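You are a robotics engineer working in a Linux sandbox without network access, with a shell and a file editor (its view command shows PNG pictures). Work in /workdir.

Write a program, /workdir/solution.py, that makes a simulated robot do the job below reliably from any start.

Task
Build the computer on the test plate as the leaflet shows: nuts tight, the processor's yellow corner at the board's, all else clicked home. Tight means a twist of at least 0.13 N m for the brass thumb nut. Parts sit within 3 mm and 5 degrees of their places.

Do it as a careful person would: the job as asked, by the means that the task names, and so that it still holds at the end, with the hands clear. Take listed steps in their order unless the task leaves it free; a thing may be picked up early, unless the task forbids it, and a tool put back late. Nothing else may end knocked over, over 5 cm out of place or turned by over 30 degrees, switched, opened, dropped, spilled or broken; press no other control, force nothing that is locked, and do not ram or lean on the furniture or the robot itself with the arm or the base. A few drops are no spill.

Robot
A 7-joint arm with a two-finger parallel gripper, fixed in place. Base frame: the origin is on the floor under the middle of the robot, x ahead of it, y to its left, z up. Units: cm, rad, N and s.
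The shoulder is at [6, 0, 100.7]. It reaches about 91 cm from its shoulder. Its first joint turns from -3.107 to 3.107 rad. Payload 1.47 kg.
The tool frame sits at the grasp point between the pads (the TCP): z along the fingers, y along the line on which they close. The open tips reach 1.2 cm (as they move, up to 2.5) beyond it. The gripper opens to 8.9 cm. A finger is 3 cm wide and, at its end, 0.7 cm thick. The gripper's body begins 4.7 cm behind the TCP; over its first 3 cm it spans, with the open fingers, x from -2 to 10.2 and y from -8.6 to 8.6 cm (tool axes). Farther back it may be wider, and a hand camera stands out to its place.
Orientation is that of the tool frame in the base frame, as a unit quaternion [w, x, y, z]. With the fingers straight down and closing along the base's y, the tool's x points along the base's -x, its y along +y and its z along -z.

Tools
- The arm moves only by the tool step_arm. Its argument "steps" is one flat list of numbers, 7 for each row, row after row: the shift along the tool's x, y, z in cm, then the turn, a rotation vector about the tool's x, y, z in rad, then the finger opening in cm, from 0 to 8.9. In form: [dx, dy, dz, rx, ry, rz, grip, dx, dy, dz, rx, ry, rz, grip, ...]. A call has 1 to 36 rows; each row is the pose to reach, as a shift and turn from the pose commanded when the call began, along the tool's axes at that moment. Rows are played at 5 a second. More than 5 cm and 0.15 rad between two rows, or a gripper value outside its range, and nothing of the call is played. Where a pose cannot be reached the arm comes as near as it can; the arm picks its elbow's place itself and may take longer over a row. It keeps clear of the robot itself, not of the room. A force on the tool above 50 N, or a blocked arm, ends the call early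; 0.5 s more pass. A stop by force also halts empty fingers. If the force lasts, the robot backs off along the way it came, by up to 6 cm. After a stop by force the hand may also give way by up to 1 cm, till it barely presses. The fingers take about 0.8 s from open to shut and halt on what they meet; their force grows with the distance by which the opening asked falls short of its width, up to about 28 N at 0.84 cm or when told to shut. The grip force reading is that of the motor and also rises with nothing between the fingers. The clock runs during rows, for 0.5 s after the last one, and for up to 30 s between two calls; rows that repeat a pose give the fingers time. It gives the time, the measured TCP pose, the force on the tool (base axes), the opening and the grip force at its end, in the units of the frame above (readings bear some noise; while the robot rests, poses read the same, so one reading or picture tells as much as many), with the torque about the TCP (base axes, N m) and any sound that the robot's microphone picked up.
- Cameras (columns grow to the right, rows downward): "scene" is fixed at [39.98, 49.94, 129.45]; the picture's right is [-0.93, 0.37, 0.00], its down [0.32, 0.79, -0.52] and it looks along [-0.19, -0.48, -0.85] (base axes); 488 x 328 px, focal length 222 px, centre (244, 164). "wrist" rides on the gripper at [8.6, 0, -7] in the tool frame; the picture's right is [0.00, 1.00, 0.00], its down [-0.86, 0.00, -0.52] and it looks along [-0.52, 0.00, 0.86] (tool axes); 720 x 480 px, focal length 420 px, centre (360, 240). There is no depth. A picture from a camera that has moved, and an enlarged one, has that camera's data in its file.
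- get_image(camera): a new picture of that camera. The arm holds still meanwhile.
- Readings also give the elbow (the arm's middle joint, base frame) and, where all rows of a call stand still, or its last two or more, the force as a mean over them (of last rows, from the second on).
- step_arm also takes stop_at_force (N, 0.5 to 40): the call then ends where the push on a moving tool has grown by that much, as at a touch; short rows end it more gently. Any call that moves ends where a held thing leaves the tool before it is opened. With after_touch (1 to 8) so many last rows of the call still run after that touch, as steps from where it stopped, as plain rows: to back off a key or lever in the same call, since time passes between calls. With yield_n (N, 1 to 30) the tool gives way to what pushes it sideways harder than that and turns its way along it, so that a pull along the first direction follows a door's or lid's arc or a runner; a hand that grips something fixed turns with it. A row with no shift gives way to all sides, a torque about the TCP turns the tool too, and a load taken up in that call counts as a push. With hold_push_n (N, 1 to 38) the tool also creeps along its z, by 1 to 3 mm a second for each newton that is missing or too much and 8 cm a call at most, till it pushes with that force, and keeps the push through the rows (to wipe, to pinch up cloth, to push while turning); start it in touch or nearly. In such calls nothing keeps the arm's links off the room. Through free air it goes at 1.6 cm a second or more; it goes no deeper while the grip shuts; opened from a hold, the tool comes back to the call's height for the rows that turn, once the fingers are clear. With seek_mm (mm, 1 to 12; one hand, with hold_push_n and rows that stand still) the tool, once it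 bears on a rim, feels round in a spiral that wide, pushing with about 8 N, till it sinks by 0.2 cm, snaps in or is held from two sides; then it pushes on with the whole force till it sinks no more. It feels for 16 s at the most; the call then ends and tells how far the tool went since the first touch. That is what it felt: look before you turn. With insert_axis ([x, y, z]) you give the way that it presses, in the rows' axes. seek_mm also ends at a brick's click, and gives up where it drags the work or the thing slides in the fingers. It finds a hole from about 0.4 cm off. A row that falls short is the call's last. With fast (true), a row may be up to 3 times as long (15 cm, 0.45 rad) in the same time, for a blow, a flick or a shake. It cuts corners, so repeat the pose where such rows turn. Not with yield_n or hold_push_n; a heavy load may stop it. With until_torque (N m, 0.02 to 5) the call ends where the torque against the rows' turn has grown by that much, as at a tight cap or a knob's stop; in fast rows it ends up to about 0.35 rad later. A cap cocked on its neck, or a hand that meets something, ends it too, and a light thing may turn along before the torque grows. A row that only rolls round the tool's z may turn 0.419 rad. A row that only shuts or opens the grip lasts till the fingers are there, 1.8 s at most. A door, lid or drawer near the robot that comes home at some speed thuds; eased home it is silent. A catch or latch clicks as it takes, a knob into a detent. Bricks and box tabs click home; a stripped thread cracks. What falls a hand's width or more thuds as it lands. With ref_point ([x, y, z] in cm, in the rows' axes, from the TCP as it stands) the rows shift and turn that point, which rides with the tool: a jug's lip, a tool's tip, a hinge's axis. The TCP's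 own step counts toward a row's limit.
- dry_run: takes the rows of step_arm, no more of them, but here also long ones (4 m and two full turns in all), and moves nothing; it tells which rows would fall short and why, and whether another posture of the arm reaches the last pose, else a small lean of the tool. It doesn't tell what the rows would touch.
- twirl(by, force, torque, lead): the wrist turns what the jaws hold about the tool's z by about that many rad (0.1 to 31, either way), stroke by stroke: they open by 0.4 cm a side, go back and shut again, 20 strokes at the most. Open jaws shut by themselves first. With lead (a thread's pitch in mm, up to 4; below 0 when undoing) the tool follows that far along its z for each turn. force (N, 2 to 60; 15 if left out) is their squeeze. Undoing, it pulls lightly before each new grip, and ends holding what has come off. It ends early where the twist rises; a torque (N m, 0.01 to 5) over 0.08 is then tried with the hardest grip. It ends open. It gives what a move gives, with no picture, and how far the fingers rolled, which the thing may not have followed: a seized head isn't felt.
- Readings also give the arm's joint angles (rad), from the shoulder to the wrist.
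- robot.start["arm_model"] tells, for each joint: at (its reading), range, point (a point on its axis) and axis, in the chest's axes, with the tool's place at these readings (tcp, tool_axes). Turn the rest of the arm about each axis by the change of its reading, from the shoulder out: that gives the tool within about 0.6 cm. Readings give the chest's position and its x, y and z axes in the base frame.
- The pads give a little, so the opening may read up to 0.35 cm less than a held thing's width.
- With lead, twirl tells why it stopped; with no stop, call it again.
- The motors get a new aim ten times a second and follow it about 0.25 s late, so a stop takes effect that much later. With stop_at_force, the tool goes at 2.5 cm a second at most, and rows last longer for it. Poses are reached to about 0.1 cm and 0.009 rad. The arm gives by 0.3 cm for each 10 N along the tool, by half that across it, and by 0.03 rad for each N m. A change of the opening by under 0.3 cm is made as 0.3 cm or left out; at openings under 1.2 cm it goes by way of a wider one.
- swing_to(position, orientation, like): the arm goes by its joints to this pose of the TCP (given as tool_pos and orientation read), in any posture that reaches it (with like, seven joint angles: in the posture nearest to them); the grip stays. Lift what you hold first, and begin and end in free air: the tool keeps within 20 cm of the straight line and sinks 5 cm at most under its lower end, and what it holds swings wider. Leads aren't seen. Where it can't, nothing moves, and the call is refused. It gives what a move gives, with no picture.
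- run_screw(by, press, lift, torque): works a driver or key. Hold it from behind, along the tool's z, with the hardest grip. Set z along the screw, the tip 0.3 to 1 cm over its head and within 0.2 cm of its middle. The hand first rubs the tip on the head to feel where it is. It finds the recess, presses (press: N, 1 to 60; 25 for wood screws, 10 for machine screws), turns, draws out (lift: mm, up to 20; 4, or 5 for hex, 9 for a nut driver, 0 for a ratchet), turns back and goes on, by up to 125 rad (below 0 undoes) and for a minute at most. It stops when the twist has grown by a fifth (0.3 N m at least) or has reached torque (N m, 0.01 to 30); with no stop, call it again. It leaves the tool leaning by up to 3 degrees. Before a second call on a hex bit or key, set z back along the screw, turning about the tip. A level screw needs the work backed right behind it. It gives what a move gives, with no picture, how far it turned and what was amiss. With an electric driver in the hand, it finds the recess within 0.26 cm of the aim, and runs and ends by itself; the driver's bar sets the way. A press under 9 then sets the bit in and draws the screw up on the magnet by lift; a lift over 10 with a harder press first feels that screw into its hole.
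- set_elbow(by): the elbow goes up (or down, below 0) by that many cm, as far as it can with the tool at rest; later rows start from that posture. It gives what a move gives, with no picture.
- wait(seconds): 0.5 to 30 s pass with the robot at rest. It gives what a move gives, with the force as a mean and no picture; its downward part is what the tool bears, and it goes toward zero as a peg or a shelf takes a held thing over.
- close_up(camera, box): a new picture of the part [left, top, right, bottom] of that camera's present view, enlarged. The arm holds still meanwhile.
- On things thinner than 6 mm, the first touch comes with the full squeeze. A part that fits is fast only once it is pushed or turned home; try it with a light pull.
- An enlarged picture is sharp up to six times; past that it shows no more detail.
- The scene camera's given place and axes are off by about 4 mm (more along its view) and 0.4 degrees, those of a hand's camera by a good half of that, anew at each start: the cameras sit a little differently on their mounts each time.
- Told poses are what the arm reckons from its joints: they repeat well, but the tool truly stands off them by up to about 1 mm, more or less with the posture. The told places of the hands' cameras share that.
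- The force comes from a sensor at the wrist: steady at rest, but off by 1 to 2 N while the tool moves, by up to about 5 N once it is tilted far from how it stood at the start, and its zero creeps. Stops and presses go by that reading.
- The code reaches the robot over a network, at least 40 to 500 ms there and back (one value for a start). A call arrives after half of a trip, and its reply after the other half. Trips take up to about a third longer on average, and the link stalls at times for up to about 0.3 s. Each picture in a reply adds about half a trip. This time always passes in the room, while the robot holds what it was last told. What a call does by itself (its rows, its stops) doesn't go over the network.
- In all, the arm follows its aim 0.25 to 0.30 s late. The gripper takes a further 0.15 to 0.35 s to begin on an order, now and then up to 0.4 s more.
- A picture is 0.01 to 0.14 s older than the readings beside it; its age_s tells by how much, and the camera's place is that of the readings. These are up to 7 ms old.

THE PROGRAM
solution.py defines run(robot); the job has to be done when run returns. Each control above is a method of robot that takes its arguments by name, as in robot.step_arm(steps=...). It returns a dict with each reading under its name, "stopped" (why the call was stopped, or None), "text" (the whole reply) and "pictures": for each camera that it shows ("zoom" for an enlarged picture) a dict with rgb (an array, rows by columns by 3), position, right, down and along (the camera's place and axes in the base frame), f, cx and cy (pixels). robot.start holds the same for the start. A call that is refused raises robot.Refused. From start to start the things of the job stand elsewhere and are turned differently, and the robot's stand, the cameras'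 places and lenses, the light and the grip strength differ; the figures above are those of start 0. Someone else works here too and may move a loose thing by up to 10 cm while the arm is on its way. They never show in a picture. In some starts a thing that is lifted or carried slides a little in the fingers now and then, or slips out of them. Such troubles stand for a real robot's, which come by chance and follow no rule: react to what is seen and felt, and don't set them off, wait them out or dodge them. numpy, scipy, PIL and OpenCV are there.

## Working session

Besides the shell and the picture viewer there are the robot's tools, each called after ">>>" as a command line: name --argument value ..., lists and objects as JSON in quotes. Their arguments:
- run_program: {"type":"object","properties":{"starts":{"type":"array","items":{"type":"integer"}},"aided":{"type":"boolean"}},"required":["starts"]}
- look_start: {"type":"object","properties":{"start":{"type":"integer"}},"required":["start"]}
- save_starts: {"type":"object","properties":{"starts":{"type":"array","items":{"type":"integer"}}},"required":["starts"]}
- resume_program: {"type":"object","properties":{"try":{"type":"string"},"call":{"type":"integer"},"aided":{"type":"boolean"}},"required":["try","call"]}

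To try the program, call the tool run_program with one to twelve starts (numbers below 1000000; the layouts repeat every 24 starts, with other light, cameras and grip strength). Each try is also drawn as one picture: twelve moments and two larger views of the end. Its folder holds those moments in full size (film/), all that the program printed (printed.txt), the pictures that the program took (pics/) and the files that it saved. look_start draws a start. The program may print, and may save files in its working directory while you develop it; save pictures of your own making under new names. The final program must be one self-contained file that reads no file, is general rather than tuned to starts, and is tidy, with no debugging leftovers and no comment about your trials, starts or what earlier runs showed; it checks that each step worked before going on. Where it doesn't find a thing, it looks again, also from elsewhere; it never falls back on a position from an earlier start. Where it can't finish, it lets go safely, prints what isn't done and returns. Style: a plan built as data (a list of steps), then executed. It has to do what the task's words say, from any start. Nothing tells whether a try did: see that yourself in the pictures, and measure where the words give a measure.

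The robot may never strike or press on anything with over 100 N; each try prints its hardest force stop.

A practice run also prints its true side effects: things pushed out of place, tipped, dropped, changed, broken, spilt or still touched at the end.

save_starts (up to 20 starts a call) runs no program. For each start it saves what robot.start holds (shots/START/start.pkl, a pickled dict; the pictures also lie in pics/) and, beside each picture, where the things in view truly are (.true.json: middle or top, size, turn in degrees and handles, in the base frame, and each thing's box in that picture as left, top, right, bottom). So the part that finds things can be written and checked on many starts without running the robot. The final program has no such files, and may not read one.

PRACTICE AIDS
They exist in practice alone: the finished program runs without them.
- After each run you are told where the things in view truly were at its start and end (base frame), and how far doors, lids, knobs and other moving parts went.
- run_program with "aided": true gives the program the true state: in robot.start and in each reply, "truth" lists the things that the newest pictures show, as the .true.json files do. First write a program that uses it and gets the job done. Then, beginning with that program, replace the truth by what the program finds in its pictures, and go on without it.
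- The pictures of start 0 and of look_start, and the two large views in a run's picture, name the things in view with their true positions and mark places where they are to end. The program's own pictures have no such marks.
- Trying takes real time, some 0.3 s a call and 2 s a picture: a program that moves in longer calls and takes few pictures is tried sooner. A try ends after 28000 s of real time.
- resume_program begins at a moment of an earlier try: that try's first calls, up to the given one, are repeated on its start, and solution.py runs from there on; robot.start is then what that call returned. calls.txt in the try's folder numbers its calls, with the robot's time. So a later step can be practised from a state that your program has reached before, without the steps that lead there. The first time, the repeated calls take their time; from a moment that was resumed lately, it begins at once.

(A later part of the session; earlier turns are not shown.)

>>> run_program --starts '[133,136,137,138,141,143]' --aided true

```text
start 133: the program ran to its end; ended at 3402 s after 1751 calls; force stops 0; side effects: none; picture: runs/059_start133/film.png
truly, at the start (base frame, cm): test plate middle [54.7, 43.8, 75.5], turned 177.0 degrees; motherboard middle [56.2, 71.2, 78.1], turned -105.0 degrees; processor middle [50.1, 10.7, 76.0], turned -87.0 degrees; brass thumb nut middle [35.2, 53.3, 75.0], turned -163.0 degrees; brass thumb nut middle [36.7, 59.2, 75.0], turned 61.0 degrees; brass thumb nut middle [32.7, 40.2, 75.0], turned -120.0 degrees; brass thumb nut middle [37.6, 37.3, 75.0], turned 80.0 degrees; heat sink middle [39.7, 25.2, 75.5], turned -124.0 degrees; processor fan middle [37.3, 10.6, 74.7], turned -31.0 degrees; red memory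 module middle [48.7, 21.7, 76.4], turned -87.0 degrees; red memory module middle [52.7, 21.9, 76.4], turned -87.0 degrees; yellow power module middle [73.3, 10.7, 74.6], turned -68.0 degrees; purple licence dongle middle [61.7, 11.4, 76.9], turned -87.0 degrees; blue graphics card middle [60.7, 22.4, 77.7], turned -177.0 degrees
truly, at the end (base frame, cm): test plate middle [54.7, 43.8, 75.5], turned 177.0 degrees; motherboard middle [54.8, 43.8, 77.6], turned 177.0 degrees; brass thumb nut middle [35.2, 53.3, 75.0], turned -163.0 degrees; brass thumb nut middle [32.7, 40.2, 75.0], turned -120.0 degrees; brass thumb nut middle [37.6, 37.3, 75.0], turned 80.0 degrees; coin cell middle [48.9, 45.4, 76.8], turned -55.0 degrees; heat sink middle [54.2, 41.8, 78.5], turned 178.0 degrees; processor fan middle [54.2, 41.8, 80.4], turned -92.0 degrees; red memory module middle [55.1, 50.6, 78.0], turned 177.0 degrees; red memory module middle [55.0, 48.1, 78.0], turned 177.0 degrees; yellow power module middle [45.5, 42.8, 78.2], turned 177.0 degrees; purple licence dongle middle [48.4, 39.2, 78.7], turned -2.0 degrees; blue graphics card middle [61.5, 42.3, 79.3], turned 177.0 degrees; leaflet middle [83.5, 38.4, 87.3], turned -87.0 degrees; parts holder middle [55.1, 18.8, 75.3], turned -87.0 degrees; board rest middle [56.2, 71.2, 75.2], turned -105.0 degrees
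truly, parts that move: spares box right side turns from 90 (shut) to 0 (open) degrees: 0 at the start, 0 to 0 on the way, 0 at the end; spares box right front ear turns from 90 (shut) to 0 (open) degrees: -0 at the start, -0 to -0 on the way, -0 at the end
failed: ['first nut']
end 3402.1

start 136: the program ran to its end; ended at 4234 s after 2240 calls; force stops 0; side effects: none; picture: runs/059_start136/film.png
truly, at the start (base frame, cm): test plate middle [63.6, 22.4, 75.5], turned -175.0 degrees; motherboard middle [63.8, 49.4, 78.1], turned -72.0 degrees; processor middle [58.3, -12.5, 76.0], turned -91.0 degrees; brass thumb nut middle [46.8, 35.9, 75.0], turned -150.0 degrees; brass thumb nut middle [42.9, 27.0, 75.0], turned 21.0 degrees; brass thumb nut middle [47.1, 22.3, 75.0], turned 168.0 degrees; brass thumb nut middle [40.2, 4.9, 75.0], turned -55.0 degrees; coin cell middle [64.3, -12.6, 76.0], turned -91.0 degrees; heat sink middle [48.4, 4.4, 75.5], turned -147.0 degrees; processor fan middle [49.8, -13.9, 74.7], turned 55.0 degrees; red memory module middle [57.8, -1.5, 76.4], turned -91.0 degrees; red memory module middle [61.8, -1.6, 76.4], turned -91.0 degrees; yellow power module middle [78.9, -9.9, 74.6], turned 121.0 degrees; purple licence dongle middle [70.0, -12.8, 76.9], turned -91.0 degrees; blue graphics card middle [69.8, -1.7, 77.7], turned 179.0 degrees; relay middle [47.1, -24.9, 75.1], turned -87.0 degrees
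truly, at the end (base frame, cm): test plate middle [63.6, 22.4, 75.5], turned -175.0 degrees; motherboard middle [63.6, 22.4, 77.6], turned -175.0 degrees; brass thumb nut middle [46.8, 35.9, 75.0], turned -150.0 degrees; brass thumb nut middle [54.9, 13.1, 77.2], turned -91.0 degrees; brass thumb nut middle [47.1, 22.3, 75.0], turned 168.0 degrees; brass thumb nut middle [40.2, 4.9, 75.0], turned -55.0 degrees; coin cell middle [68.8, -0.4, 75.2], turned 114.0 degrees; heat sink middle [63.3, 20.3, 78.5], turned -175.0 degrees; processor fan middle [63.3, 20.3, 80.4], turned 5.0 degrees; red memory module middle [63.0, 29.2, 78.0], turned -175.0 degrees; red memory module middle [63.2, 26.7, 78.0], turned -175.0 degrees; yellow power module middle [54.6, 20.1, 78.2], turned -175.0 degrees; purple licence dongle middle [57.9, 17.0, 78.7], turned -175.0 degrees; blue graphics card middle [70.5, 21.8, 79.3], turned -175.0 degrees; leaflet middle [93.5, 34.1, 87.3], turned -99.0 degrees; parts holder middle [63.9, -4.8, 75.3], turned -91.0 degrees
failed: ['coin cell']
end 4233.8

start 137: the program ran to its end; ended at 5245 s after 2725 calls; force stops 0; side effects: none; picture: runs/059_start137/film.png
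truly, at the start (base frame, cm): test plate middle [47.9, 32.9, 75.5], turned -96.0 degrees; motherboard middle [56.4, 60.0, 78.1], turned -94.0 degrees; processor middle [46.2, -2.4, 76.0], turned -102.0 degrees; brass thumb nut middle [42.9, 58.3, 75.0], turned -164.0 degrees; brass thumb nut middle [32.5, 37.5, 75.0], turned 146.0 degrees; brass thumb nut middle [33.6, 28.7, 75.0], turned -176.0 degrees; brass thumb nut middle [32.9, 24.0, 75.0], turned -143.0 degrees; heat sink middle [32.0, 13.2, 75.5], turned -122.0 degrees; processor fan middle [79.1, 2.0, 74.7], turned 124.0 degrees; red memory module middle [47.8, 8.5, 76.4], turned -102.0 degrees; red memory module middle [51.7, 7.6, 76.4], turned -102.0 degrees; yellow power module middle [37.6, 2.4, 74.6], turned 155.0 degrees; purple licence dongle middle [57.6, -4.9, 76.9], turned -102.0 degrees; blue graphics card middle [59.5, 6.0, 77.7], turned 168.0 degrees
truly, at the end (base frame, cm): test plate middle [47.9, 32.9, 75.5], turned -96.0 degrees; motherboard middle [48.0, 32.9, 77.6], turned -96.0 degrees; brass thumb nut middle [55.3, 22.5, 77.2], turned 6.0 degrees; heat sink middle [48.8, 32.0, 78.4], turned -97.0 degrees; processor fan middle [79.1, 2.0, 74.7], turned 124.0 degrees; red memory module middle [38.2, 53.9, 74.3], turned 56.0 degrees; red memory module middle [49.6, 8.0, 75.1], turned -102.0 degrees; yellow power module middle [48.4, 23.5, 78.2], turned -96.0 degrees; blue graphics card middle [65.1, 20.5, 74.5], turned 55.0 degrees; leaflet middle [80.9, 34.1, 87.3], turned -89.0 degrees; parts holder middle [53.1, 4.1, 75.3], turned -102.0 degrees; encoder middle [63.9, -14.7, 75.2], turned -85.0 degrees; bulb pack middle [57.2, -14.7, 75.0], turned -92.0 degrees; sensor pack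 middle [50.5, -14.7, 75.1], turned -88.0 degrees; board rest middle [56.4, 60.0, 75.2], turned -94.0 degrees; fuse pack middle [43.8, -14.7, 74.9], turned -94.0 degrees
truly, parts that move: spares box right front ear turns from 90 (shut) to 0 (open) degrees: -0 at the start, -0 to -0 on the way, -0 at the end; spares box inner wall turns from 90 (shut) to 0 (open) degrees: 0 at the start, 0 to 0 on the way, 0 at the end; spares box right side turns from 90 (shut) to 0 (open) degrees: 0 at the start, 0 to 0 on the way, 0 at the end; spares box wall top turns from 90 (shut) to 0 (open) degrees: -0 at the start, -0 to -0 on the way, -0 at the end; spares box left front ear turns from 90 (shut) to 0 (open) degrees: -0 at the start, -0 to -0 on the way, -0 at the end; spares box front wall turns from 90 (shut) to 0 (open) degrees: -0 at the start, -0 to -0 on the way, -0 at the end
failed: ['heat sink', 'second memory module', 'first memory module', 'graphics card']
end 5245.0

start 138: the program ran to its end; ended at 5058 s after 2547 calls; force stops 0; side effects: none; picture: runs/059_start138/film.png
truly, at the start (base frame, cm): test plate middle [67.4, 34.3, 75.5], turned -87.0 degrees; motherboard middle [66.7, 61.2, 78.1], turned -103.0 degrees; processor middle [66.6, -4.2, 76.0], turned -84.0 degrees; brass thumb nut middle [51.4, 40.5, 75.0], turned -121.0 degrees; brass thumb nut middle [47.3, 36.6, 75.0], turned -79.0 degrees; brass thumb nut middle [53.1, 31.7, 75.0], turned 175.0 degrees; brass thumb nut middle [49.2, 23.8, 75.0], turned 144.0 degrees; coin cell middle [72.6, -3.6, 76.0], turned -84.0 degrees; heat sink middle [56.1, 13.4, 75.5], turned -97.0 degrees; processor fan middle [48.7, 8.1, 74.7], turned 89.0 degrees; red memory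 module middle [64.8, 6.7, 76.4], turned -84.0 degrees; red memory module middle [68.8, 7.1, 76.4], turned -84.0 degrees; yellow power module middle [56.7, 4.0, 74.6], turned -107.0 degrees; blue graphics card middle [76.7, 7.8, 77.7], turned -174.0 degrees
truly, at the end (base frame, cm): test plate middle [67.4, 34.3, 75.5], turned -87.0 degrees; motherboard middle [67.3, 34.4, 77.6], turned -87.0 degrees; brass thumb nut middle [76.4, 25.3, 77.2], turned -99.0 degrees; brass thumb nut middle [47.3, 36.6, 75.0], turned -79.0 degrees; brass thumb nut middle [49.1, 23.8, 75.0], turned 144.0 degrees; heat sink middle [69.4, 34.0, 78.5], turned -87.0 degrees; processor fan middle [69.4, 34.0, 80.4], turned 3.0 degrees; red memory module middle [60.5, 34.0, 78.0], turned -87.0 degrees; red memory module middle [63.0, 34.1, 78.0], turned -87.0 degrees; yellow power module middle [69.3, 25.3, 78.2], turned -87.0 degrees; purple licence dongle middle [70.0, 27.2, 76.6], turned -73.0 degrees; blue graphics card middle [68.1, 41.2, 79.3], turned -86.0 degrees; board rest middle [66.6, 61.2, 75.2], turned -103.0 degrees; leaflet middle [98.7, 36.3, 87.3], turned -92.0 degrees; parts holder middle [71.2, 4.1, 75.3], turned -84.0 degrees
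truly, parts that move: spares box right front ear turns from 90 (shut) to 0 (open) degrees: -0 at the start, -0 to -0 on the way, -0 at the end; spares box right side turns from 90 (shut) to 0 (open) degrees: 0 at the start, 0 to 0 on the way, 0 at the end; spares box inner wall turns from 90 (shut) to 0 (open) degrees: 0 at the start, 0 to 0 on the way, 0 at the end; spares box wall top turns from 90 (shut) to 0 (open) degrees: -0 at the start, -0 to -0 on the way, -0 at the end; spares box left front ear turns from 90 (shut) to 0 (open) degrees: -0 at the start, -0 to -0 on the way, -0 at the end
failed: ['coin cell', 'dongle']
end 5057.2

start 141: the program ran to its end; ended at 3615 s after 1869 calls; force stops 0; side effects: none; picture: runs/059_start141/film.png
truly, at the start (base frame, cm): test plate middle [68.5, 34.1, 75.5], turned -89.0 degrees; motherboard middle [63.3, 61.3, 78.1], turned -70.0 degrees; processor middle [62.0, 1.3, 76.0], turned -91.0 degrees; brass thumb nut middle [54.0, 41.0, 75.0], turned 75.0 degrees; brass thumb nut middle [53.8, 36.8, 75.0], turned -65.0 degrees; brass thumb nut middle [52.7, 27.9, 75.0], turned -44.0 degrees; brass thumb nut middle [48.3, 16.4, 75.0], turned 179.0 degrees; heat sink middle [52.7, 7.2, 75.5], turned 59.0 degrees; processor fan middle [54.6, -6.9, 74.7], turned 82.0 degrees; red memory module middle [61.6, 12.3, 76.4], turned -91.0 degrees; red memory module middle [65.6, 12.2, 76.4], turned -91.0 degrees; yellow power module middle [85.6, 2.4, 74.6], turned -41.0 degrees; purple licence dongle middle [73.7, 1.0, 76.9], turned -91.0 degrees; blue graphics card middle [73.6, 12.0, 77.7], turned 179.0 degrees
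truly, at the end (base frame, cm): test plate middle [68.5, 34.0, 75.5], turned -90.0 degrees; motherboard middle [68.5, 34.0, 77.6], turned -89.0 degrees; brass thumb nut middle [77.1, 24.6, 77.2], turned 152.0 degrees; brass thumb nut middle [53.8, 36.8, 75.0], turned -65.0 degrees; brass thumb nut middle [52.6, 28.0, 75.0], turned -44.0 degrees; brass thumb nut middle [48.3, 16.4, 75.0], turned 179.0 degrees; coin cell middle [67.2, 28.0, 76.8], turned -74.0 degrees; heat sink middle [70.5, 33.5, 78.5], turned 91.0 degrees; processor fan middle [70.5, 33.5, 80.4], turned 91.0 degrees; red memory module middle [52.0, 8.0, 75.6], turned -177.0 degrees; red memory module middle [64.2, 34.0, 78.0], turned -89.0 degrees; yellow power module middle [70.1, 24.8, 78.2], turned -89.0 degrees; purple licence dongle middle [49.4, 21.8, 74.4], turned -61.0 degrees; blue graphics card middle [69.6, 40.8, 79.3], turned -89.0 degrees; board rest middle [63.3, 61.3, 75.2], turned -70.0 degrees; leaflet middle [97.8, 42.7, 87.3], turned -82.0 degrees
failed: ['first memory module', 'dongle']
end 3614.8

start 143: the program ran to its end; ended at 7392 s after 4015 calls; force stops 0; side effects: mb cell on the floor; picture: runs/059_start143/film.png
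truly, at the start (base frame, cm): test plate middle [53.7, 42.5, 75.5], turned 99.0 degrees; motherboard middle [56.0, 67.7, 78.1], turned -90.0 degrees; processor middle [50.2, 6.9, 76.0], turned -89.0 degrees; brass thumb nut middle [35.3, 60.5, 75.0], turned 4.0 degrees; brass thumb nut middle [40.5, 58.8, 75.0], turned -69.0 degrees; brass thumb nut middle [38.6, 46.4, 75.0], turned -102.0 degrees; brass thumb nut middle [37.3, 27.8, 75.0], turned 148.0 degrees; coin cell middle [56.2, 7.0, 76.0], turned -89.0 degrees; heat sink middle [39.3, 17.3, 75.5], turned 45.0 degrees; processor fan middle [74.5, 4.0, 74.7], turned 115.0 degrees; red memory module middle [49.3, 17.9, 76.4], turned -89.0 degrees; red memory module middle [53.3, 18.0, 76.4], turned -89.0 degrees; yellow power module middle [57.3, 12.7, 75.4], turned -111.0 degrees; purple licence dongle middle [61.9, 7.1, 76.9], turned -89.0 degrees; blue graphics card middle [61.3, 18.1, 77.7], turned -179.0 degrees; relay middle [37.1, -4.9, 75.1], turned -87.0 degrees
truly, at the end (base frame, cm): test plate middle [53.6, 42.5, 75.5], turned 99.0 degrees; motherboard middle [53.6, 42.5, 77.6], turned 99.0 degrees; brass thumb nut middle [40.5, 58.8, 75.0], turned -69.0 degrees; brass thumb nut middle [38.6, 46.4, 75.0], turned -102.0 degrees; brass thumb nut middle [37.1, 28.0, 75.0], turned 128.0 degrees; heat sink middle [51.4, 41.8, 79.0], turned 100.0 degrees; processor fan middle [74.5, 4.0, 74.7], turned 115.0 degrees; red memory module middle [38.2, 18.0, 74.3], turned -151.0 degrees; red memory module middle [36.2, 38.0, 74.3], turned 52.0 degrees; yellow power module middle [50.7, 51.4, 78.2], turned 99.0 degrees; purple licence dongle middle [48.0, 47.9, 78.7], turned -81.0 degrees; blue graphics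 card middle [39.0, 6.5, 74.5], turned 57.0 degrees; relay middle [37.1, -4.9, 75.1], turned -87.0 degrees; fuse pack middle [43.8, -4.7, 74.9], turned -94.0 degrees; sensor pack middle [50.5, -4.7, 75.1], turned -88.0 degrees; parts holder middle [55.6, 14.8, 75.3], turned -89.0 degrees
truly, parts that move: spares box right side turns from 90 (shut) to 0 (open) degrees: 0 at the start, 0 to 0 on the way, 0 at the end; spares box right front ear turns from 90 (shut) to 0 (open) degrees: -0 at the start, -0 to -0 on the way, -0 at the end; spares box left back ear turns from 90 (shut) to 0 (open) degrees: 0 at the start, 0 to 0 on the way, 0 at the end; spares box left lid wing turns from 90 (shut) to 0 (open) degrees: 0 at the start, 0 to 0 on the way, 0 at the end
failed: ['coin cell', 'heat sink', 'second memory module', 'first memory module', 'graphics card']
end 7391.5
```

```bash
cd /workdir/dev; python3 ds2.py 059 4
```

```text
133 96 first nut FAIL D [180/180] slip [90/90]
133 936 first memo ok D [0/0] nogo nogo NOWAY [2/3] NOWAY [5/4] noclick [5/4] met [5/4] met [4/4] met [4/4]
136 302 coin cell FAIL D [180/180] slip [90/56 e14.6] NOWAY [120/56 e0.7] gone [120/56 e0.7] gone [120/56 e0.7] gone [120/56 e0.7] gone [120/56 e0.7] NOWAY [120/56 e0.7] gone [120/56 e0.7] gone [120/56 e0.7] gone [120/56 e0.7] gone [120/56 e0.7] NOWAY [120/56 e0.7] gone [120/56 e0.7
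136 1359 first memo ok D [6/5] R [90/90] noclick [3/4] nogo noclick [4/4] met [4/4] met [4/4] met [4/4] met [4/4] DRAG [3/4]
136 2079 graphics c ok D [107/107] R miss [90/90]
137 418 heat sink FAIL [0/0] D NF NF
137 792 second mem FAIL D [122/80 e0.6] DRAG [122/82 e0.7] DRAG [122/82 e0.7] DRAG [122/82 e0.7] DRAG [122/82 e0.7] DRAG [122/83 e0.7] DRAG [122/83 e0.7] DRAG [122/83 e0.7] DRAG [122/84 e0.7] DRAG [122/84 e0.8] DRAG [122/85 e0.8] DRAG [122/86 e0.7] DRAG [122/90 e0.8] DRAG [122/90 e0.
137 1463 first memo FAIL D [122/122] R met [122/122] R met [122/122] R met [121/121] R met [121/121] R DRAG [108/110] R met [108/110] R met [108/110] R R R R R R R R R R slip [90/90] R slip [101/102] R
137 2257 graphics c FAIL D [90/90] R R R slip [90/90] R R R R R R R R R R R R R R R R
138 259 processor ok D [180/180] [180/180] [0/0] slip [0/0]
138 526 coin cell FAIL D short [90/68 e16.6] R gone short NF
138 1449 dongle FAIL D [90/90] DRAG [90/90] DRAG [90/90] DRAG [90/90] DRAG [90/90] DRAG [90/90] DRAG [90/90] DRAG [90/90] DRAG [90/90] DRAG [90/90] DRAG [90/90] DRAG [90/90] DRAG [90/90] DRAG [90/90] DRAG [90/90] DRAG [90/90] DRAG [90/90] DRAG [90/90] DRAG [90/90] DRAG
138 2326 graphics c ok D [76/77] R miss [90/90] slip [90/90]
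141 696 first memo FAIL D [112/114] R [179/180] R R R R R R R R R R R R R R R R R R
141 1170 dongle FAIL D [107/108] R R R R R R R R R R R R R R R R R R R
143 311 processor ok D [180/180] met [180/180] [0/0]
143 631 coin cell FAIL D NF [t90/?] R gone [t180/?] DRAG [180/176] DRAG [180/176] DRAG NF NF
143 1589 heat sink FAIL D NF NF
143 1967 second mem FAIL D [86/89] R R miss [90/90] R R R R R R R R slip [90/90] R R R R R R R R R
143 2543 first memo FAIL D [90/90] DRAG [90/90] DRAG [90/90] DRAG [90/90] DRAG [90/90] DRAG [90/90] DRAG [90/90] DRAG [90/90] DRAG [90/90] DRAG [90/90] DRAG [90/90] DRAG [90/90] DRAG [90/90] DRAG [90/90] DRAG [90/90] DRAG [90/90] DRAG [90/90] DRAG [90/90] R R
143 3497 graphics c FAIL D [77/77] R R miss [90/90] R R slip [90/90] R R R R R R R R R R R R R R R
{'nut': [5, 6], 'processor': [6, 6], 'cell': [3, 6], 'sink': [4, 6], 'fan': [4, 4], 'ram': [7, 12], 'dongle': [4, 6], 'module': [6, 6], 'card': [4, 6], 'motherboard': [1, 1]}
```

```bash
cd /workdir/dev; wc -l src/*; cat src/70_job*
```

```text
    73 src/10_geometry.py
   350 src/20_shapes.py
   329 src/30_vision.py
   212 src/40_arm.py
   294 src/50_planning.py
   331 src/60_bench.py
   449 src/70_job.py
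  2038 total

# ------------------------------------------------------------------ the job

# A part, what it goes on, its seat there, how far above the seat it can first touch, and how it is fixed.
Step = namedtuple("Step", "part host seat rim fasten")

HELD = (0.06, 0.03, 0.25, 0.005, 0.015, 0.005)   # doubt about a part in the fingers, in the tool's axes
SAGGING = (0.1, 0.1, 0.25, 0.03, 0.03, 0.01)     # the same for the board, which is held off its middle
THREAD, PITCH, TIGHT = 0.49, 0.07, 0.15          # a nut's travel, its travel per turn, its twist in N m
PUSH, PULL = 33, 7                               # newtons: enough to click any part home; a light pull
TRIES = 20


class Job:
    def __init__(self, robot):
        self.arm = Arm(robot)
        self.bench = Bench(self.arm)
        self.move, self.seat = None, None  # the move under way, and where on its host it brings the part
        self.origin = self.gripped = None  # the part's pose when the fingers shut, and that in the tool's frame
        self.failed = []                   # for each mishap in this step, the move that was under way
        self.misses = 0                    # how many grasps in a row have missed

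    def carry_out(self, plan):
        pending = list(plan)
        try:
            self.bench.explore()
            keep(self, pending)
            while pending:
                self.attempt(pending[0])
                pending.pop(0)
                keep(self, pending)
        except Trouble as trouble:
            trace('GAVE UP', trouble)
            print(f"Stopped: {trouble}. Not done:", ", ".join(step.part for step in pending))
        self.clear_away()

    def clear_away(self):
        """Puts back what is still held, and takes the hand out of the way."""
        try:
            for part in self.bench.held():
                self.set_down(part, self.origin)
            self.bench.travel(pulled_in(pose(10 * Z) @ self.arm.aim))
        except Trouble as trouble:
            print(f"The hand could not be cleared: {trouble}.")

    def attempt(self, step):
        """Works on a step till it is done; after a mishap it goes on from what it then sees."""
        part, host, self.failed = self.bench.things[step.part], self.bench.things[step.host], []
        for _ in range(TRIES):
            try:
                if self.advance(step, part, host):
                    return
            except Trouble as trouble:
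                trace('TROUBLE', step.part, trouble)
                show('trouble', self.bench.view(), [part])
                self.failed.append(self.move)
                if len(self.failed) > 1 and not any(self.failed[-2:]):
                    raise
                self.back_off(part)
        raise Trouble(f"the {step.part} could not be fitted")

    def holding(self):
        return -self.move.grasp.slack < self.arm.gap - self.move.grasp.width < 0.2

    def back_off(self, part):
        """Frees the hand after a mishap. A part that is still held and comes away stays in the fingers."""
        arm = self.arm
        arm.rest()
        if part.host is arm and self.holding() and not arm.probe(1.5 * Z, PULL) and self.holding():
            return
        part.put_on(None)
        self.bench.fallen.setdefault(part.name, [part.pose, self.move.source] if self.move else [part.pose])
        if arm.grip < arm.gap - 0.2:
            arm.set_grip(min(arm.gap + 1, 8.9))
        arm.probe(2.5 * Z, PULL, pace=0.5)

    def advance(self, step, part, host):
        """Moves a part to its seat, or to a stop on the way there; tells whether it is fitted."""
        if part.host is self.arm and sum(move is self.move for move in self.failed) > 2:
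            self.set_down(part, self.origin)
        if part.host is not self.arm:
            caught = self.prepare(step, part, host)
            if self.move is None:
                self.drag(part)
                return False
            if not self.take(part):
                if not caught:
                    raise Trouble(f"the {part.name} does not come up")
                (Job.tighten if part.shape is NUT else Job.press_home)(self, part, host, self.seat)
                return True
        if self.move.final or part.shape is BOARD:
            self.line_up(part, host, self.seat @ self.move.lean, step.rim)
            step.fasten(self, part, host, self.seat)
        else:
            self.set_down(part, self.move.target)
        return self.move.final

    def prepare(self, step, part, host):
        """Finds the part and plans its next move; tells whether it is in its seat already, in part or fully."""
        bench, self.move = self.bench, None
        if np.linalg.norm(part.centre - host.centre) > 15 if part.shape is BOARD else self.failed:
            bench.find(host)
        bench.find(part)
        goal, terrain = host.pose @ step.seat, bench.terrain(part)
        move = (plan_move(part, goal, self.stops(part, goal), terrain, self.failed)
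                or plan_rescue(part, bench.free_spots(part, 2), terrain, self.failed))
        if move is None or self.misses > 3:
            return False
        distance, angle = min((apart(frame, goal) for frame in part.shape.variants(part.pose)), key=lambda miss: miss[1])
        caught = move.final and distance < step.rim + 0.2 and angle < 0.15
        self.move = move._replace(source=pose(part.pose[:3, 3], move.target[:3, :3])) if caught else move
        self.seat = inverse(host.pose) @ move.target
        trace('move', to_polar(move.source @ move.grasp.frame), to_polar(move.target @ move.grasp.frame), move.grasp.width, move.final, move.stroke, caught)
        return caught

    def stops(self, part, goal):
        """Where a part can be left for a while; it is not laid further from upright than it is."""
        shape, spots = part.shape, self.bench.free_spots(part, 2 if part.pose[2, 2] > -0.5 else 5)
        if shape is BOARD:
            return [Stop(goal @ at(yaw=np.pi))]

        def laid(up, height=0):
            return [pose(spot + height * Z) @ at(yaw=yaw) @ shape.resting(up) for spot in spots
                    for yaw in np.arange(0, 2 * np.pi / (shape.symmetry if abs(up[2]) == 1 else 1) - 0.01, np.pi / 6)]

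        stops = [Stop(frame) for up in shape.rests for frame in laid(up)
                 if up[2] > part.pose[2, 2] - 0.5 and shape not in ((MEMORY, DONGLE, CARD) if up[2] else (CELL,))]
        if part.pose[2, 2] < -0.5:  # upside down: let go far enough tipped, it rolls over
            up = unit(X + Z * (0.27 if shape in (CELL, PROCESSOR) else -0.4))
            stops += [Stop(frame, 3 * height, HANDLING) for height in (0.7, 1.5, 2.5, 4) for frame in laid(up, height)]
        if shape in (MEMORY, CARD) and part.pose[2, 2] < 0.9:
            stops += self.ledges(part, goal)
        return stops

    def ledges(self, part, goal):
        """Stops for a toppled card or memory module: flat on the fan, with its upper edge overhanging."""
        shape, terrain, stops = part.shape, self.bench.terrain(part), []
        for up, top in product(shape.rests[1:], FAN.variants(self.bench.things["fan"].pose @ at(z=1.4))):
            shift = (2.5 - 0.7 * shape.feel[2], 0, -(shape.outline @ up).min())
            frame = top @ pose(shift, np.array([Z, np.cross(up, Z), up]))
            scooping, fitting = grasp_costs(shape, [tipped_up(shape, frame), goal], terrain)
            stops.append(Stop(frame, 0, HANDLING + (scooping + np.minimum(fitting, 50)).min()))
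        return stops

    def take(self, part):
        """Grasps the part; tells whether it comes up under a light pull."""
        arm, grasp = self.arm, self.move.grasp
        self.misses += 1
        tool = (self.scoop if self.move.scooped else self.straddle)(part, grasp)
        arm.set_grip(0)
        trace('grip', arm.gap, grasp.width, (tool - arm.pose)[:3, 3], arm.force)
        if not self.holding():
            raise Trouble(f"the {part.name} is not between the fingers as it should be")
        miss = inverse(arm.pose) @ tool
        self.gripped = pose(miss[:3, 3] * (1, 0, 1)) @ spin(turn_of(miss) * Y) @ inverse(grasp.frame)
        part.host, part.offset = arm, self.gripped
        self.origin = part.pose
        stuck = arm.probe(1.3 * Z, PULL, pace=0.3)
        trace('lift', stuck, arm.force)
        if stuck:
            self.ease_off()
        self.must_hold(part)
        self.misses = 0
        return not stuck

    def drag(self, part):
        """Draws a part that cannot be grasped where it lies toward open room, under the fingertips."""
        arm, points = self.arm, place(part.pose, surface(part.shape))
        middle = points[np.linalg.norm((points - points.mean(axis=0))[:, :2], axis=1) < 0.4]
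        shift, self.misses = way_out(points[::7], self.bench.terrain(part)), 0
        self.bench.come_over(middle[middle[:, 2].argmax()], 1, thing=part)
        if arm.probe(-2.5 * Z, 5):
            arm.probe(shift, 10, pace=0.4)
        trace('DRAGGED', shift, arm.stopped, arm.force)
        arm.glide(pose(2 * Z) @ arm.aim)
        self.bench.fallen[part.name] = [part.pose]

    def draw_near(self, part, tool, opened):
        """Stops short of a tool pose for a last look at the part."""
        self.bench.travel(pulled_in(tool @ pose(-5 * Z)), opened)
        if self.bench.refit(part, [self.bench.view()], 0.6, LYING) < SEEN:
            raise Trouble(f"the {part.name} is no longer where it was")

    def straddle(self, part, grasp):
        """Lowers the open fingers round the part; gives the tool pose of the grasp."""
        arm, bench = self.arm, self.bench
        part.pose = self.move.source
        tool, heights = part.pose @ grasp.frame, place(part.pose, part.shape.outline)[:, 2]
        if np.ptp(heights) < 0.7:
            part.pose = pose(Z * bench.feel(np.r_[part.centre[:2], heights.max()], 0.5, [pose(axes=tool[:3, :3])])) @ part.pose
        self.draw_near(part, tool, grasp.opened)
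        if part.shape.symmetry == ROUND and abs(part.pose[2, 2]) > 0.9:
            part.pose = pose(part.pose[:3, 3], self.move.source[:3, :3])
        tool = part.pose @ grasp.frame
        back = unit(Z - tool[2, 1] * tool[:3, 1])
        bench.travel(pose((grasp.depth + 0.4) * back) @ tool)
        lowest = tool[:3, 3] - max(0.38 - grasp.depth, 0) * back
        if arm.probe(lowest - arm.aim[:3, 3], 4, pace=0.3) and arm.pose[2, 3] - tool[2, 3] > 0.3 * grasp.depth:
            raise Trouble(f"the fingers met something on their way round the {part.name}")
        return tool

    def scoop(self, part, grasp):
        """Slips a finger under a part's overhanging edge and tips it up between the pads; gives the tool pose."""
        arm, opened = self.arm, grasp.opened + grasp.depth
        self.draw_near(part, tipped_up(part.shape, part.pose) @ grasp.frame, opened)
        tipped = tipped_up(part.shape, part.pose)
        tool, back = tipped @ grasp.frame, tipped[:3, 2]
        down = -np.sign(tool[2, 1]) * tool[:3, 1]
        underside = ((place(part.pose, part.shape.outline) - tool[:3, 3]) @ down).max()
        self.bench.travel(pose((underside + 0.12 - opened / 2) * down + (grasp.depth + 1) * back) @ tool)
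        arm.probe(-(grasp.depth + 1.4) * back, 3, pace=0.2)
        show('under', self.bench.view(), [part])
        trace('under', arm.stopped, (arm.pose - tool)[:3, 3] @ back)
        arm.glide(pose(0.1 * back + grasp.depth * np.sin(SCOOP) * Z) @ arm.aim, 0.3)
        arm.set_grip(0)
        show('tipped', self.bench.view(), [])
        trace('shut', arm.gap, arm.force)
        arm.glide(pose(part.shape.feel[2] * np.sin(SCOOP) * Z) @ arm.aim, 0.4)
        return arm.pose

    def must_hold(self, part):
        if not self.holding():
            raise Trouble(f"the {part.name} has slipped out of the fingers")

    def find_in_hand(self, part, views):
        """Sees how far a part has slid in the fingers. Unlike what is behind it, it is the same in all views."""
        for view in views:
            view.told = views[-1].told
        trials = []
        for slide in np.arange(-0.3, min(self.move.grasp.depth, 1.3), 0.3):
            part.offset = pose(slide * Z) @ self.gripped
            share = fit([part], views, [SAGGING if part.shape is BOARD else HELD], 0.3, axes=self.arm.pose[:3, :3])[0]
            least = min(contrast(part.shape, part.pose, [view], 0.08)[0] for view in views)
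            trials.append((share + least - 0.15 * abs(slide), part.offset))
        part.offset = max(trials, key=lambda trial: trial[0])[1]
        trace('held', part.name, max(t[0] for t in trials), place(part.offset, part.shape.mark.centre) - place(self.gripped, part.shape.mark.centre), turn_of(part.offset @ inverse(self.gripped)) * 1000, self.arm.gap, np.array([t[0] for t in trials]))
        show('hover', view, [part], list(self.bench.things.values()))

    def line_up(self, part, host, seat, rim):
        """Brings the held part just over its seat, going by pictures that show both."""
        arm, bench = self.arm, self.bench

        def hovering(height):
            return pose((rim + height) * Z) @ host.pose @ seat @ inverse(part.offset)

        bench.travel(pulled_in(hovering(2)))
        views = [bench.view()]
        if part.shape is not BOARD and not bench.confirm(host, views[0]):
            bench.find(host)
            bench.travel(pulled_in(hovering(2)))
            views = [bench.view()]
        self.find_in_hand(part, views)
        arm.glide(hovering(0.9))
        views.append(bench.view())
        self.find_in_hand(part, views)
        if part.shape is not BOARD:
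            bench.confirm(host, views[1])
        arm.play(arm.line(hovering(0.3), 0.5), stop_at_force=4)

    def height(self, part, host, seat):
        return (inverse(host.pose @ seat) @ part.pose)[2, 3]

    def lower(self, part, host, seat, force=3):
        """Lowers the held part till it touches; gives how far above its seat that is."""
        slid = max(0, (part.offset - self.gripped)[2, 3])
        touched = self.arm.probe(-(self.height(part, host, seat) + slid + 0.4 + force * GIVE_ALONG) * Z, force, pace=0.1)
        self.arm.rest()
        trace('lowered', touched, (inverse(host.pose @ seat) @ part.pose)[:3, 3], self.arm.force)
        self.must_hold(part)
        if not touched:
            raise Trouble(f"the {part.name} touched nothing")
        return self.height(part, host, seat)

    def release(self, part, host):
        self.arm.set_grip(self.move.grasp.opened)
        part.put_on(host)
        self.arm.glide(pose((self.move.grasp.depth + 0.6) * Z) @ self.arm.aim, 0.6)

    def set_down(self, part, frame):
        self.bench.travel(pulled_in(pose(2 * Z) @ frame @ inverse(self.gripped)))
        self.arm.glide(pose(2 * Z) @ frame @ inverse(self.gripped))
        self.arm.probe(-2.4 * Z, 3, pace=0.12)
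        self.must_hold(part)
        self.release(part, None)
        part.pose = pose(part.pose[:3, 3] * (1, 1, 0) + frame[2, 3] * Z, frame[:3, :3])

    def check_seat(self, part, host, seat):
        """Looks whether the part sits in its place; in doubt, once more from elsewhere."""
        arm, bench = self.arm, self.bench
        bench.travel(pulled_in(arm.aim @ pose(-4 * Z)), max(arm.grip, 5))
        if not (self.seated(part, host, seat, bench.view())
                or self.seated(part, host, seat, bench.look_at(part.centre, 18 + part.shape.radius))):
            raise Trouble(f"the {part.name} is not in its place")

    def seated(self, part, host, seat, view):
        bench, part.pose = self.bench, host.pose @ seat
        bench.confirm(host, view)
        quality = bench.refit(part, [view], 0.4, LYING)
        miss = inverse(seat) @ part.offset
        trace('SEATED', part.name, quality, miss[:3, 3], turn_of(miss), self.arm.snaps)
        part.pose = host.pose @ seat
        return (quality > SEEN - 0.1 and np.linalg.norm(miss[:3, 3]) < 0.25
                and (part.shape is not PROCESSOR or abs(turn_of(miss)[2]) < 0.08))

    def lay_board(self, board, plate, seat):
        if self.lower(board, plate, seat) > 0.25:
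            self.lower(board, plate, seat, 8)
        self.release(board, None)
        board.pose = plate.pose @ seat
        views = [self.bench.look_at(board.centre, 30, roll) for roll in (-0.8, 0.8)]
        self.bench.refit(board, views, 1, FREE_HEIGHT)
        self.bench.refit(plate, views, 1)
        miss = inverse(plate.pose @ seat) @ board.pose
        trace('SEATED board', miss[:3, 3], turn_of(miss))
        if np.linalg.norm(miss[:3, 3]) > 0.3:
            raise Trouble("the motherboard is not down on the studs")
        board.pose = pose(-miss[2, 3] * Z) @ board.pose
        if self.move.final:
            plate.host, plate.offset = board, inverse(seat)

    def lay_in(self, part, host, seat):
        if self.lower(part, host, seat) > 0.11:
            self.seek(5)
        self.release(part, host)
        self.check_seat(part, host, seat)

    def press_in(self, part, host, seat):
        snaps = self.arm.snaps
        self.lower(part, host, seat)
        self.release(part, host)
        self.press_till_click(part, host, seat, snaps)

    def push_in(self, part, host, seat):
        arm, snaps = self.arm, self.arm.snaps
        self.lower(part, host, seat)
        for _ in range(2):
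            if arm.snaps == snaps and self.height(part, host, seat) < 0.3:
                self.bear_down(0.5)
            if arm.snaps == snaps:
                self.seek(PUSH)
                trace('after seek', (inverse(host.pose @ seat) @ part.pose)[:3, 3], arm.snaps - snaps)
        if arm.snaps == snaps and self.height(part, host, seat) > 0.3:
            raise Trouble(f"the {part.name} did not go in")
        self.release(part, host)
        self.press_till_click(part, host, seat, snaps)

    def press_till_click(self, part, host, seat, snaps):
        for _ in range(2):
            if self.arm.snaps == snaps:
                self.press(part, host, seat)
        if self.arm.snaps == snaps:
            raise Trouble(f"the {part.name} did not click")
        self.check_seat(part, host, seat)

    def press_home(self, part, host, seat):
        """Makes sure of a part that sits in its seat and withstands a pull."""
        self.release(part, host)
        self.press(part, host, seat)
        self.check_seat(part, host, seat)

    def bear_down(self, travel):
        """Pushes straight down, further by as much as the arm gives, and comes back by that much."""
        arm, give = self.arm, self.arm.give(1.3 * PUSH * Z)
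        down = arm.line(pose(-travel * Z - give) @ arm.aim, 0.12)
        arm.play(down + [pose(share * give) @ down[-1] for share in (0, 0.25, 0.5, 0.75, 1)], stop_at_force=PUSH)
        trace('pushed', arm.stopped, arm.force, arm.snaps)
        self.ease_off()

    def ease_off(self):
        arm = self.arm
        arm.rest()
        if np.linalg.norm(arm.force) > 5:
            arm.glide(pose(0.85 * arm.give(arm.force)) @ arm.aim, 0.3)
            trace('eased', arm.force)

    def seek(self, force):
        self.arm.rest(8, hold_push_n=force, seek_mm=3, insert_axis=(-self.arm.aim[2, :3]).tolist())
        trace('seek', self.arm.stopped, self.arm.force)
        self.ease_off()

    def press(self, part, host, seat):
        self.bench.come_over(place(host.pose @ seat, part.shape.feel), self.height(part, host, seat) + 0.6)
        self.arm.probe(-2 * Z, 3)
        self.bear_down(0.3)
        self.arm.glide(pose(1.5 * Z) @ self.arm.aim)

    def screw_on(self, nut, board, seat):
        if self.lower(nut, board, seat) > THREAD + 0.17:
            self.seek(6)
        trace('after seek', (inverse(board.pose @ seat) @ nut.pose)[:3, 3], self.arm.force)
        if abs(self.height(nut, board, seat) - THREAD) > 0.28:
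            raise Trouble(f"the {nut.name} did not slip onto its stud")
        self.tighten(nut, board, seat)

    def tighten(self, nut, board, seat):
        """Turns the nut stroke by stroke till the twist has stopped it more than once.

        Between strokes the hand moves over by as much as the stud was pushing it aside."""
        arm, move = self.arm, self.move
        start, axis, total, stalls = arm.pose, nut.pose[:3, 3], 0, 0
        while True:
            arm.set_grip(0)
            if stalls:
                angle = self.turn(axis, -0.6, pace=0.08, until_torque=TIGHT)
            else:
                angle = self.turn(axis, -move.stroke, push=0.08 * (total < 7), until_torque=TIGHT)
            stalls, total = (stalls + 1) * ("torque" in (arm.stopped or "")), total - angle
            trace('stroke', angle, total, stalls, arm.force, arm.torque, arm.gap)
            if stalls == (2 if total > 5 * THREAD / PITCH else 4):
                break
            if total > 14 * THREAD / PITCH:
                raise Trouble(f"the {nut.name} turns without getting tight")
            gripping = arm.force
            arm.set_grip(move.grasp.opened)
            aside = GIVE_ACROSS * (gripping - arm.force) * (1, 1, 0)
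            trace('aside', aside * 10)
            axis, start = axis + aside, pose(aside) @ start
            self.turn(axis, -angle, end=pose(-min(total * PITCH / (2 * np.pi), THREAD) * Z) @ start)
        self.release(nut, board)
        self.check_seat(nut, board, seat)

    def turn(self, axis, angle, pace=0.4, push=0.0, end=None, **options):
        """Turns the hand about an upright axis, following the thread down; gives the angle reached."""
        arm = self.arm
        start, upright = arm.aim, arm.aim[2, 2] < -0.9995
        angles = angle * spaced(angle, pace if upright else min(pace, 0.14))[1:]
        tools = [pose((min(a, 0) * PITCH / (2 * np.pi) - push) * Z) @ turned(start, a * Z, axis) for a in angles]
        arm.play(tools + [end] * (end is not None), fast=bool(upright), **options)
        return angle / 2 + wrap(np.arctan2(*(arm.pose @ inverse(start))[1::-1, 0]) - angle / 2)


PLAN = [
    Step("motherboard", "test plate", at(z=BOARD_LEVEL), 1.0, Job.lay_board),
    *[Step(name, "motherboard", at(x, y), STUD_TOP - BOARD_LEVEL, Job.screw_on)
      for name, (x, y) in zip(LOOSE_PARTS, STUDS)],
    Step("processor", "motherboard", at(0.5, 2, 0.36), 0.2, Job.lay_in),
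    Step("coin cell", "motherboard", at(6, -1.3, 0.4), 0.2, Job.press_in),
    Step("heat sink", "motherboard", at(0.5, 2, 0.8), 0.95, Job.push_in),
    Step("fan", "motherboard", at(0.5, 2, 3.4), 0.45, Job.push_in),
    Step("second memory module", "motherboard", at(0, -4.3, 0.22), 0.95, Job.push_in),
    Step("first memory module", "motherboard", at(0, -6.8, 0.22), 0.95, Job.push_in),
    Step("dongle", "motherboard", at(6.2, 4.8, 0.42), 0.95, Job.push_in),
    Step("power module", "motherboard", at(9.2, 1.5, 0.2), 0.95, Job.push_in),
    Step("graphics card", "motherboard", at(-7.2, 1.2, 0.22), 0.55, Job.push_in),
]


def run(robot):
    Job(robot).carry_out(PLAN)
```

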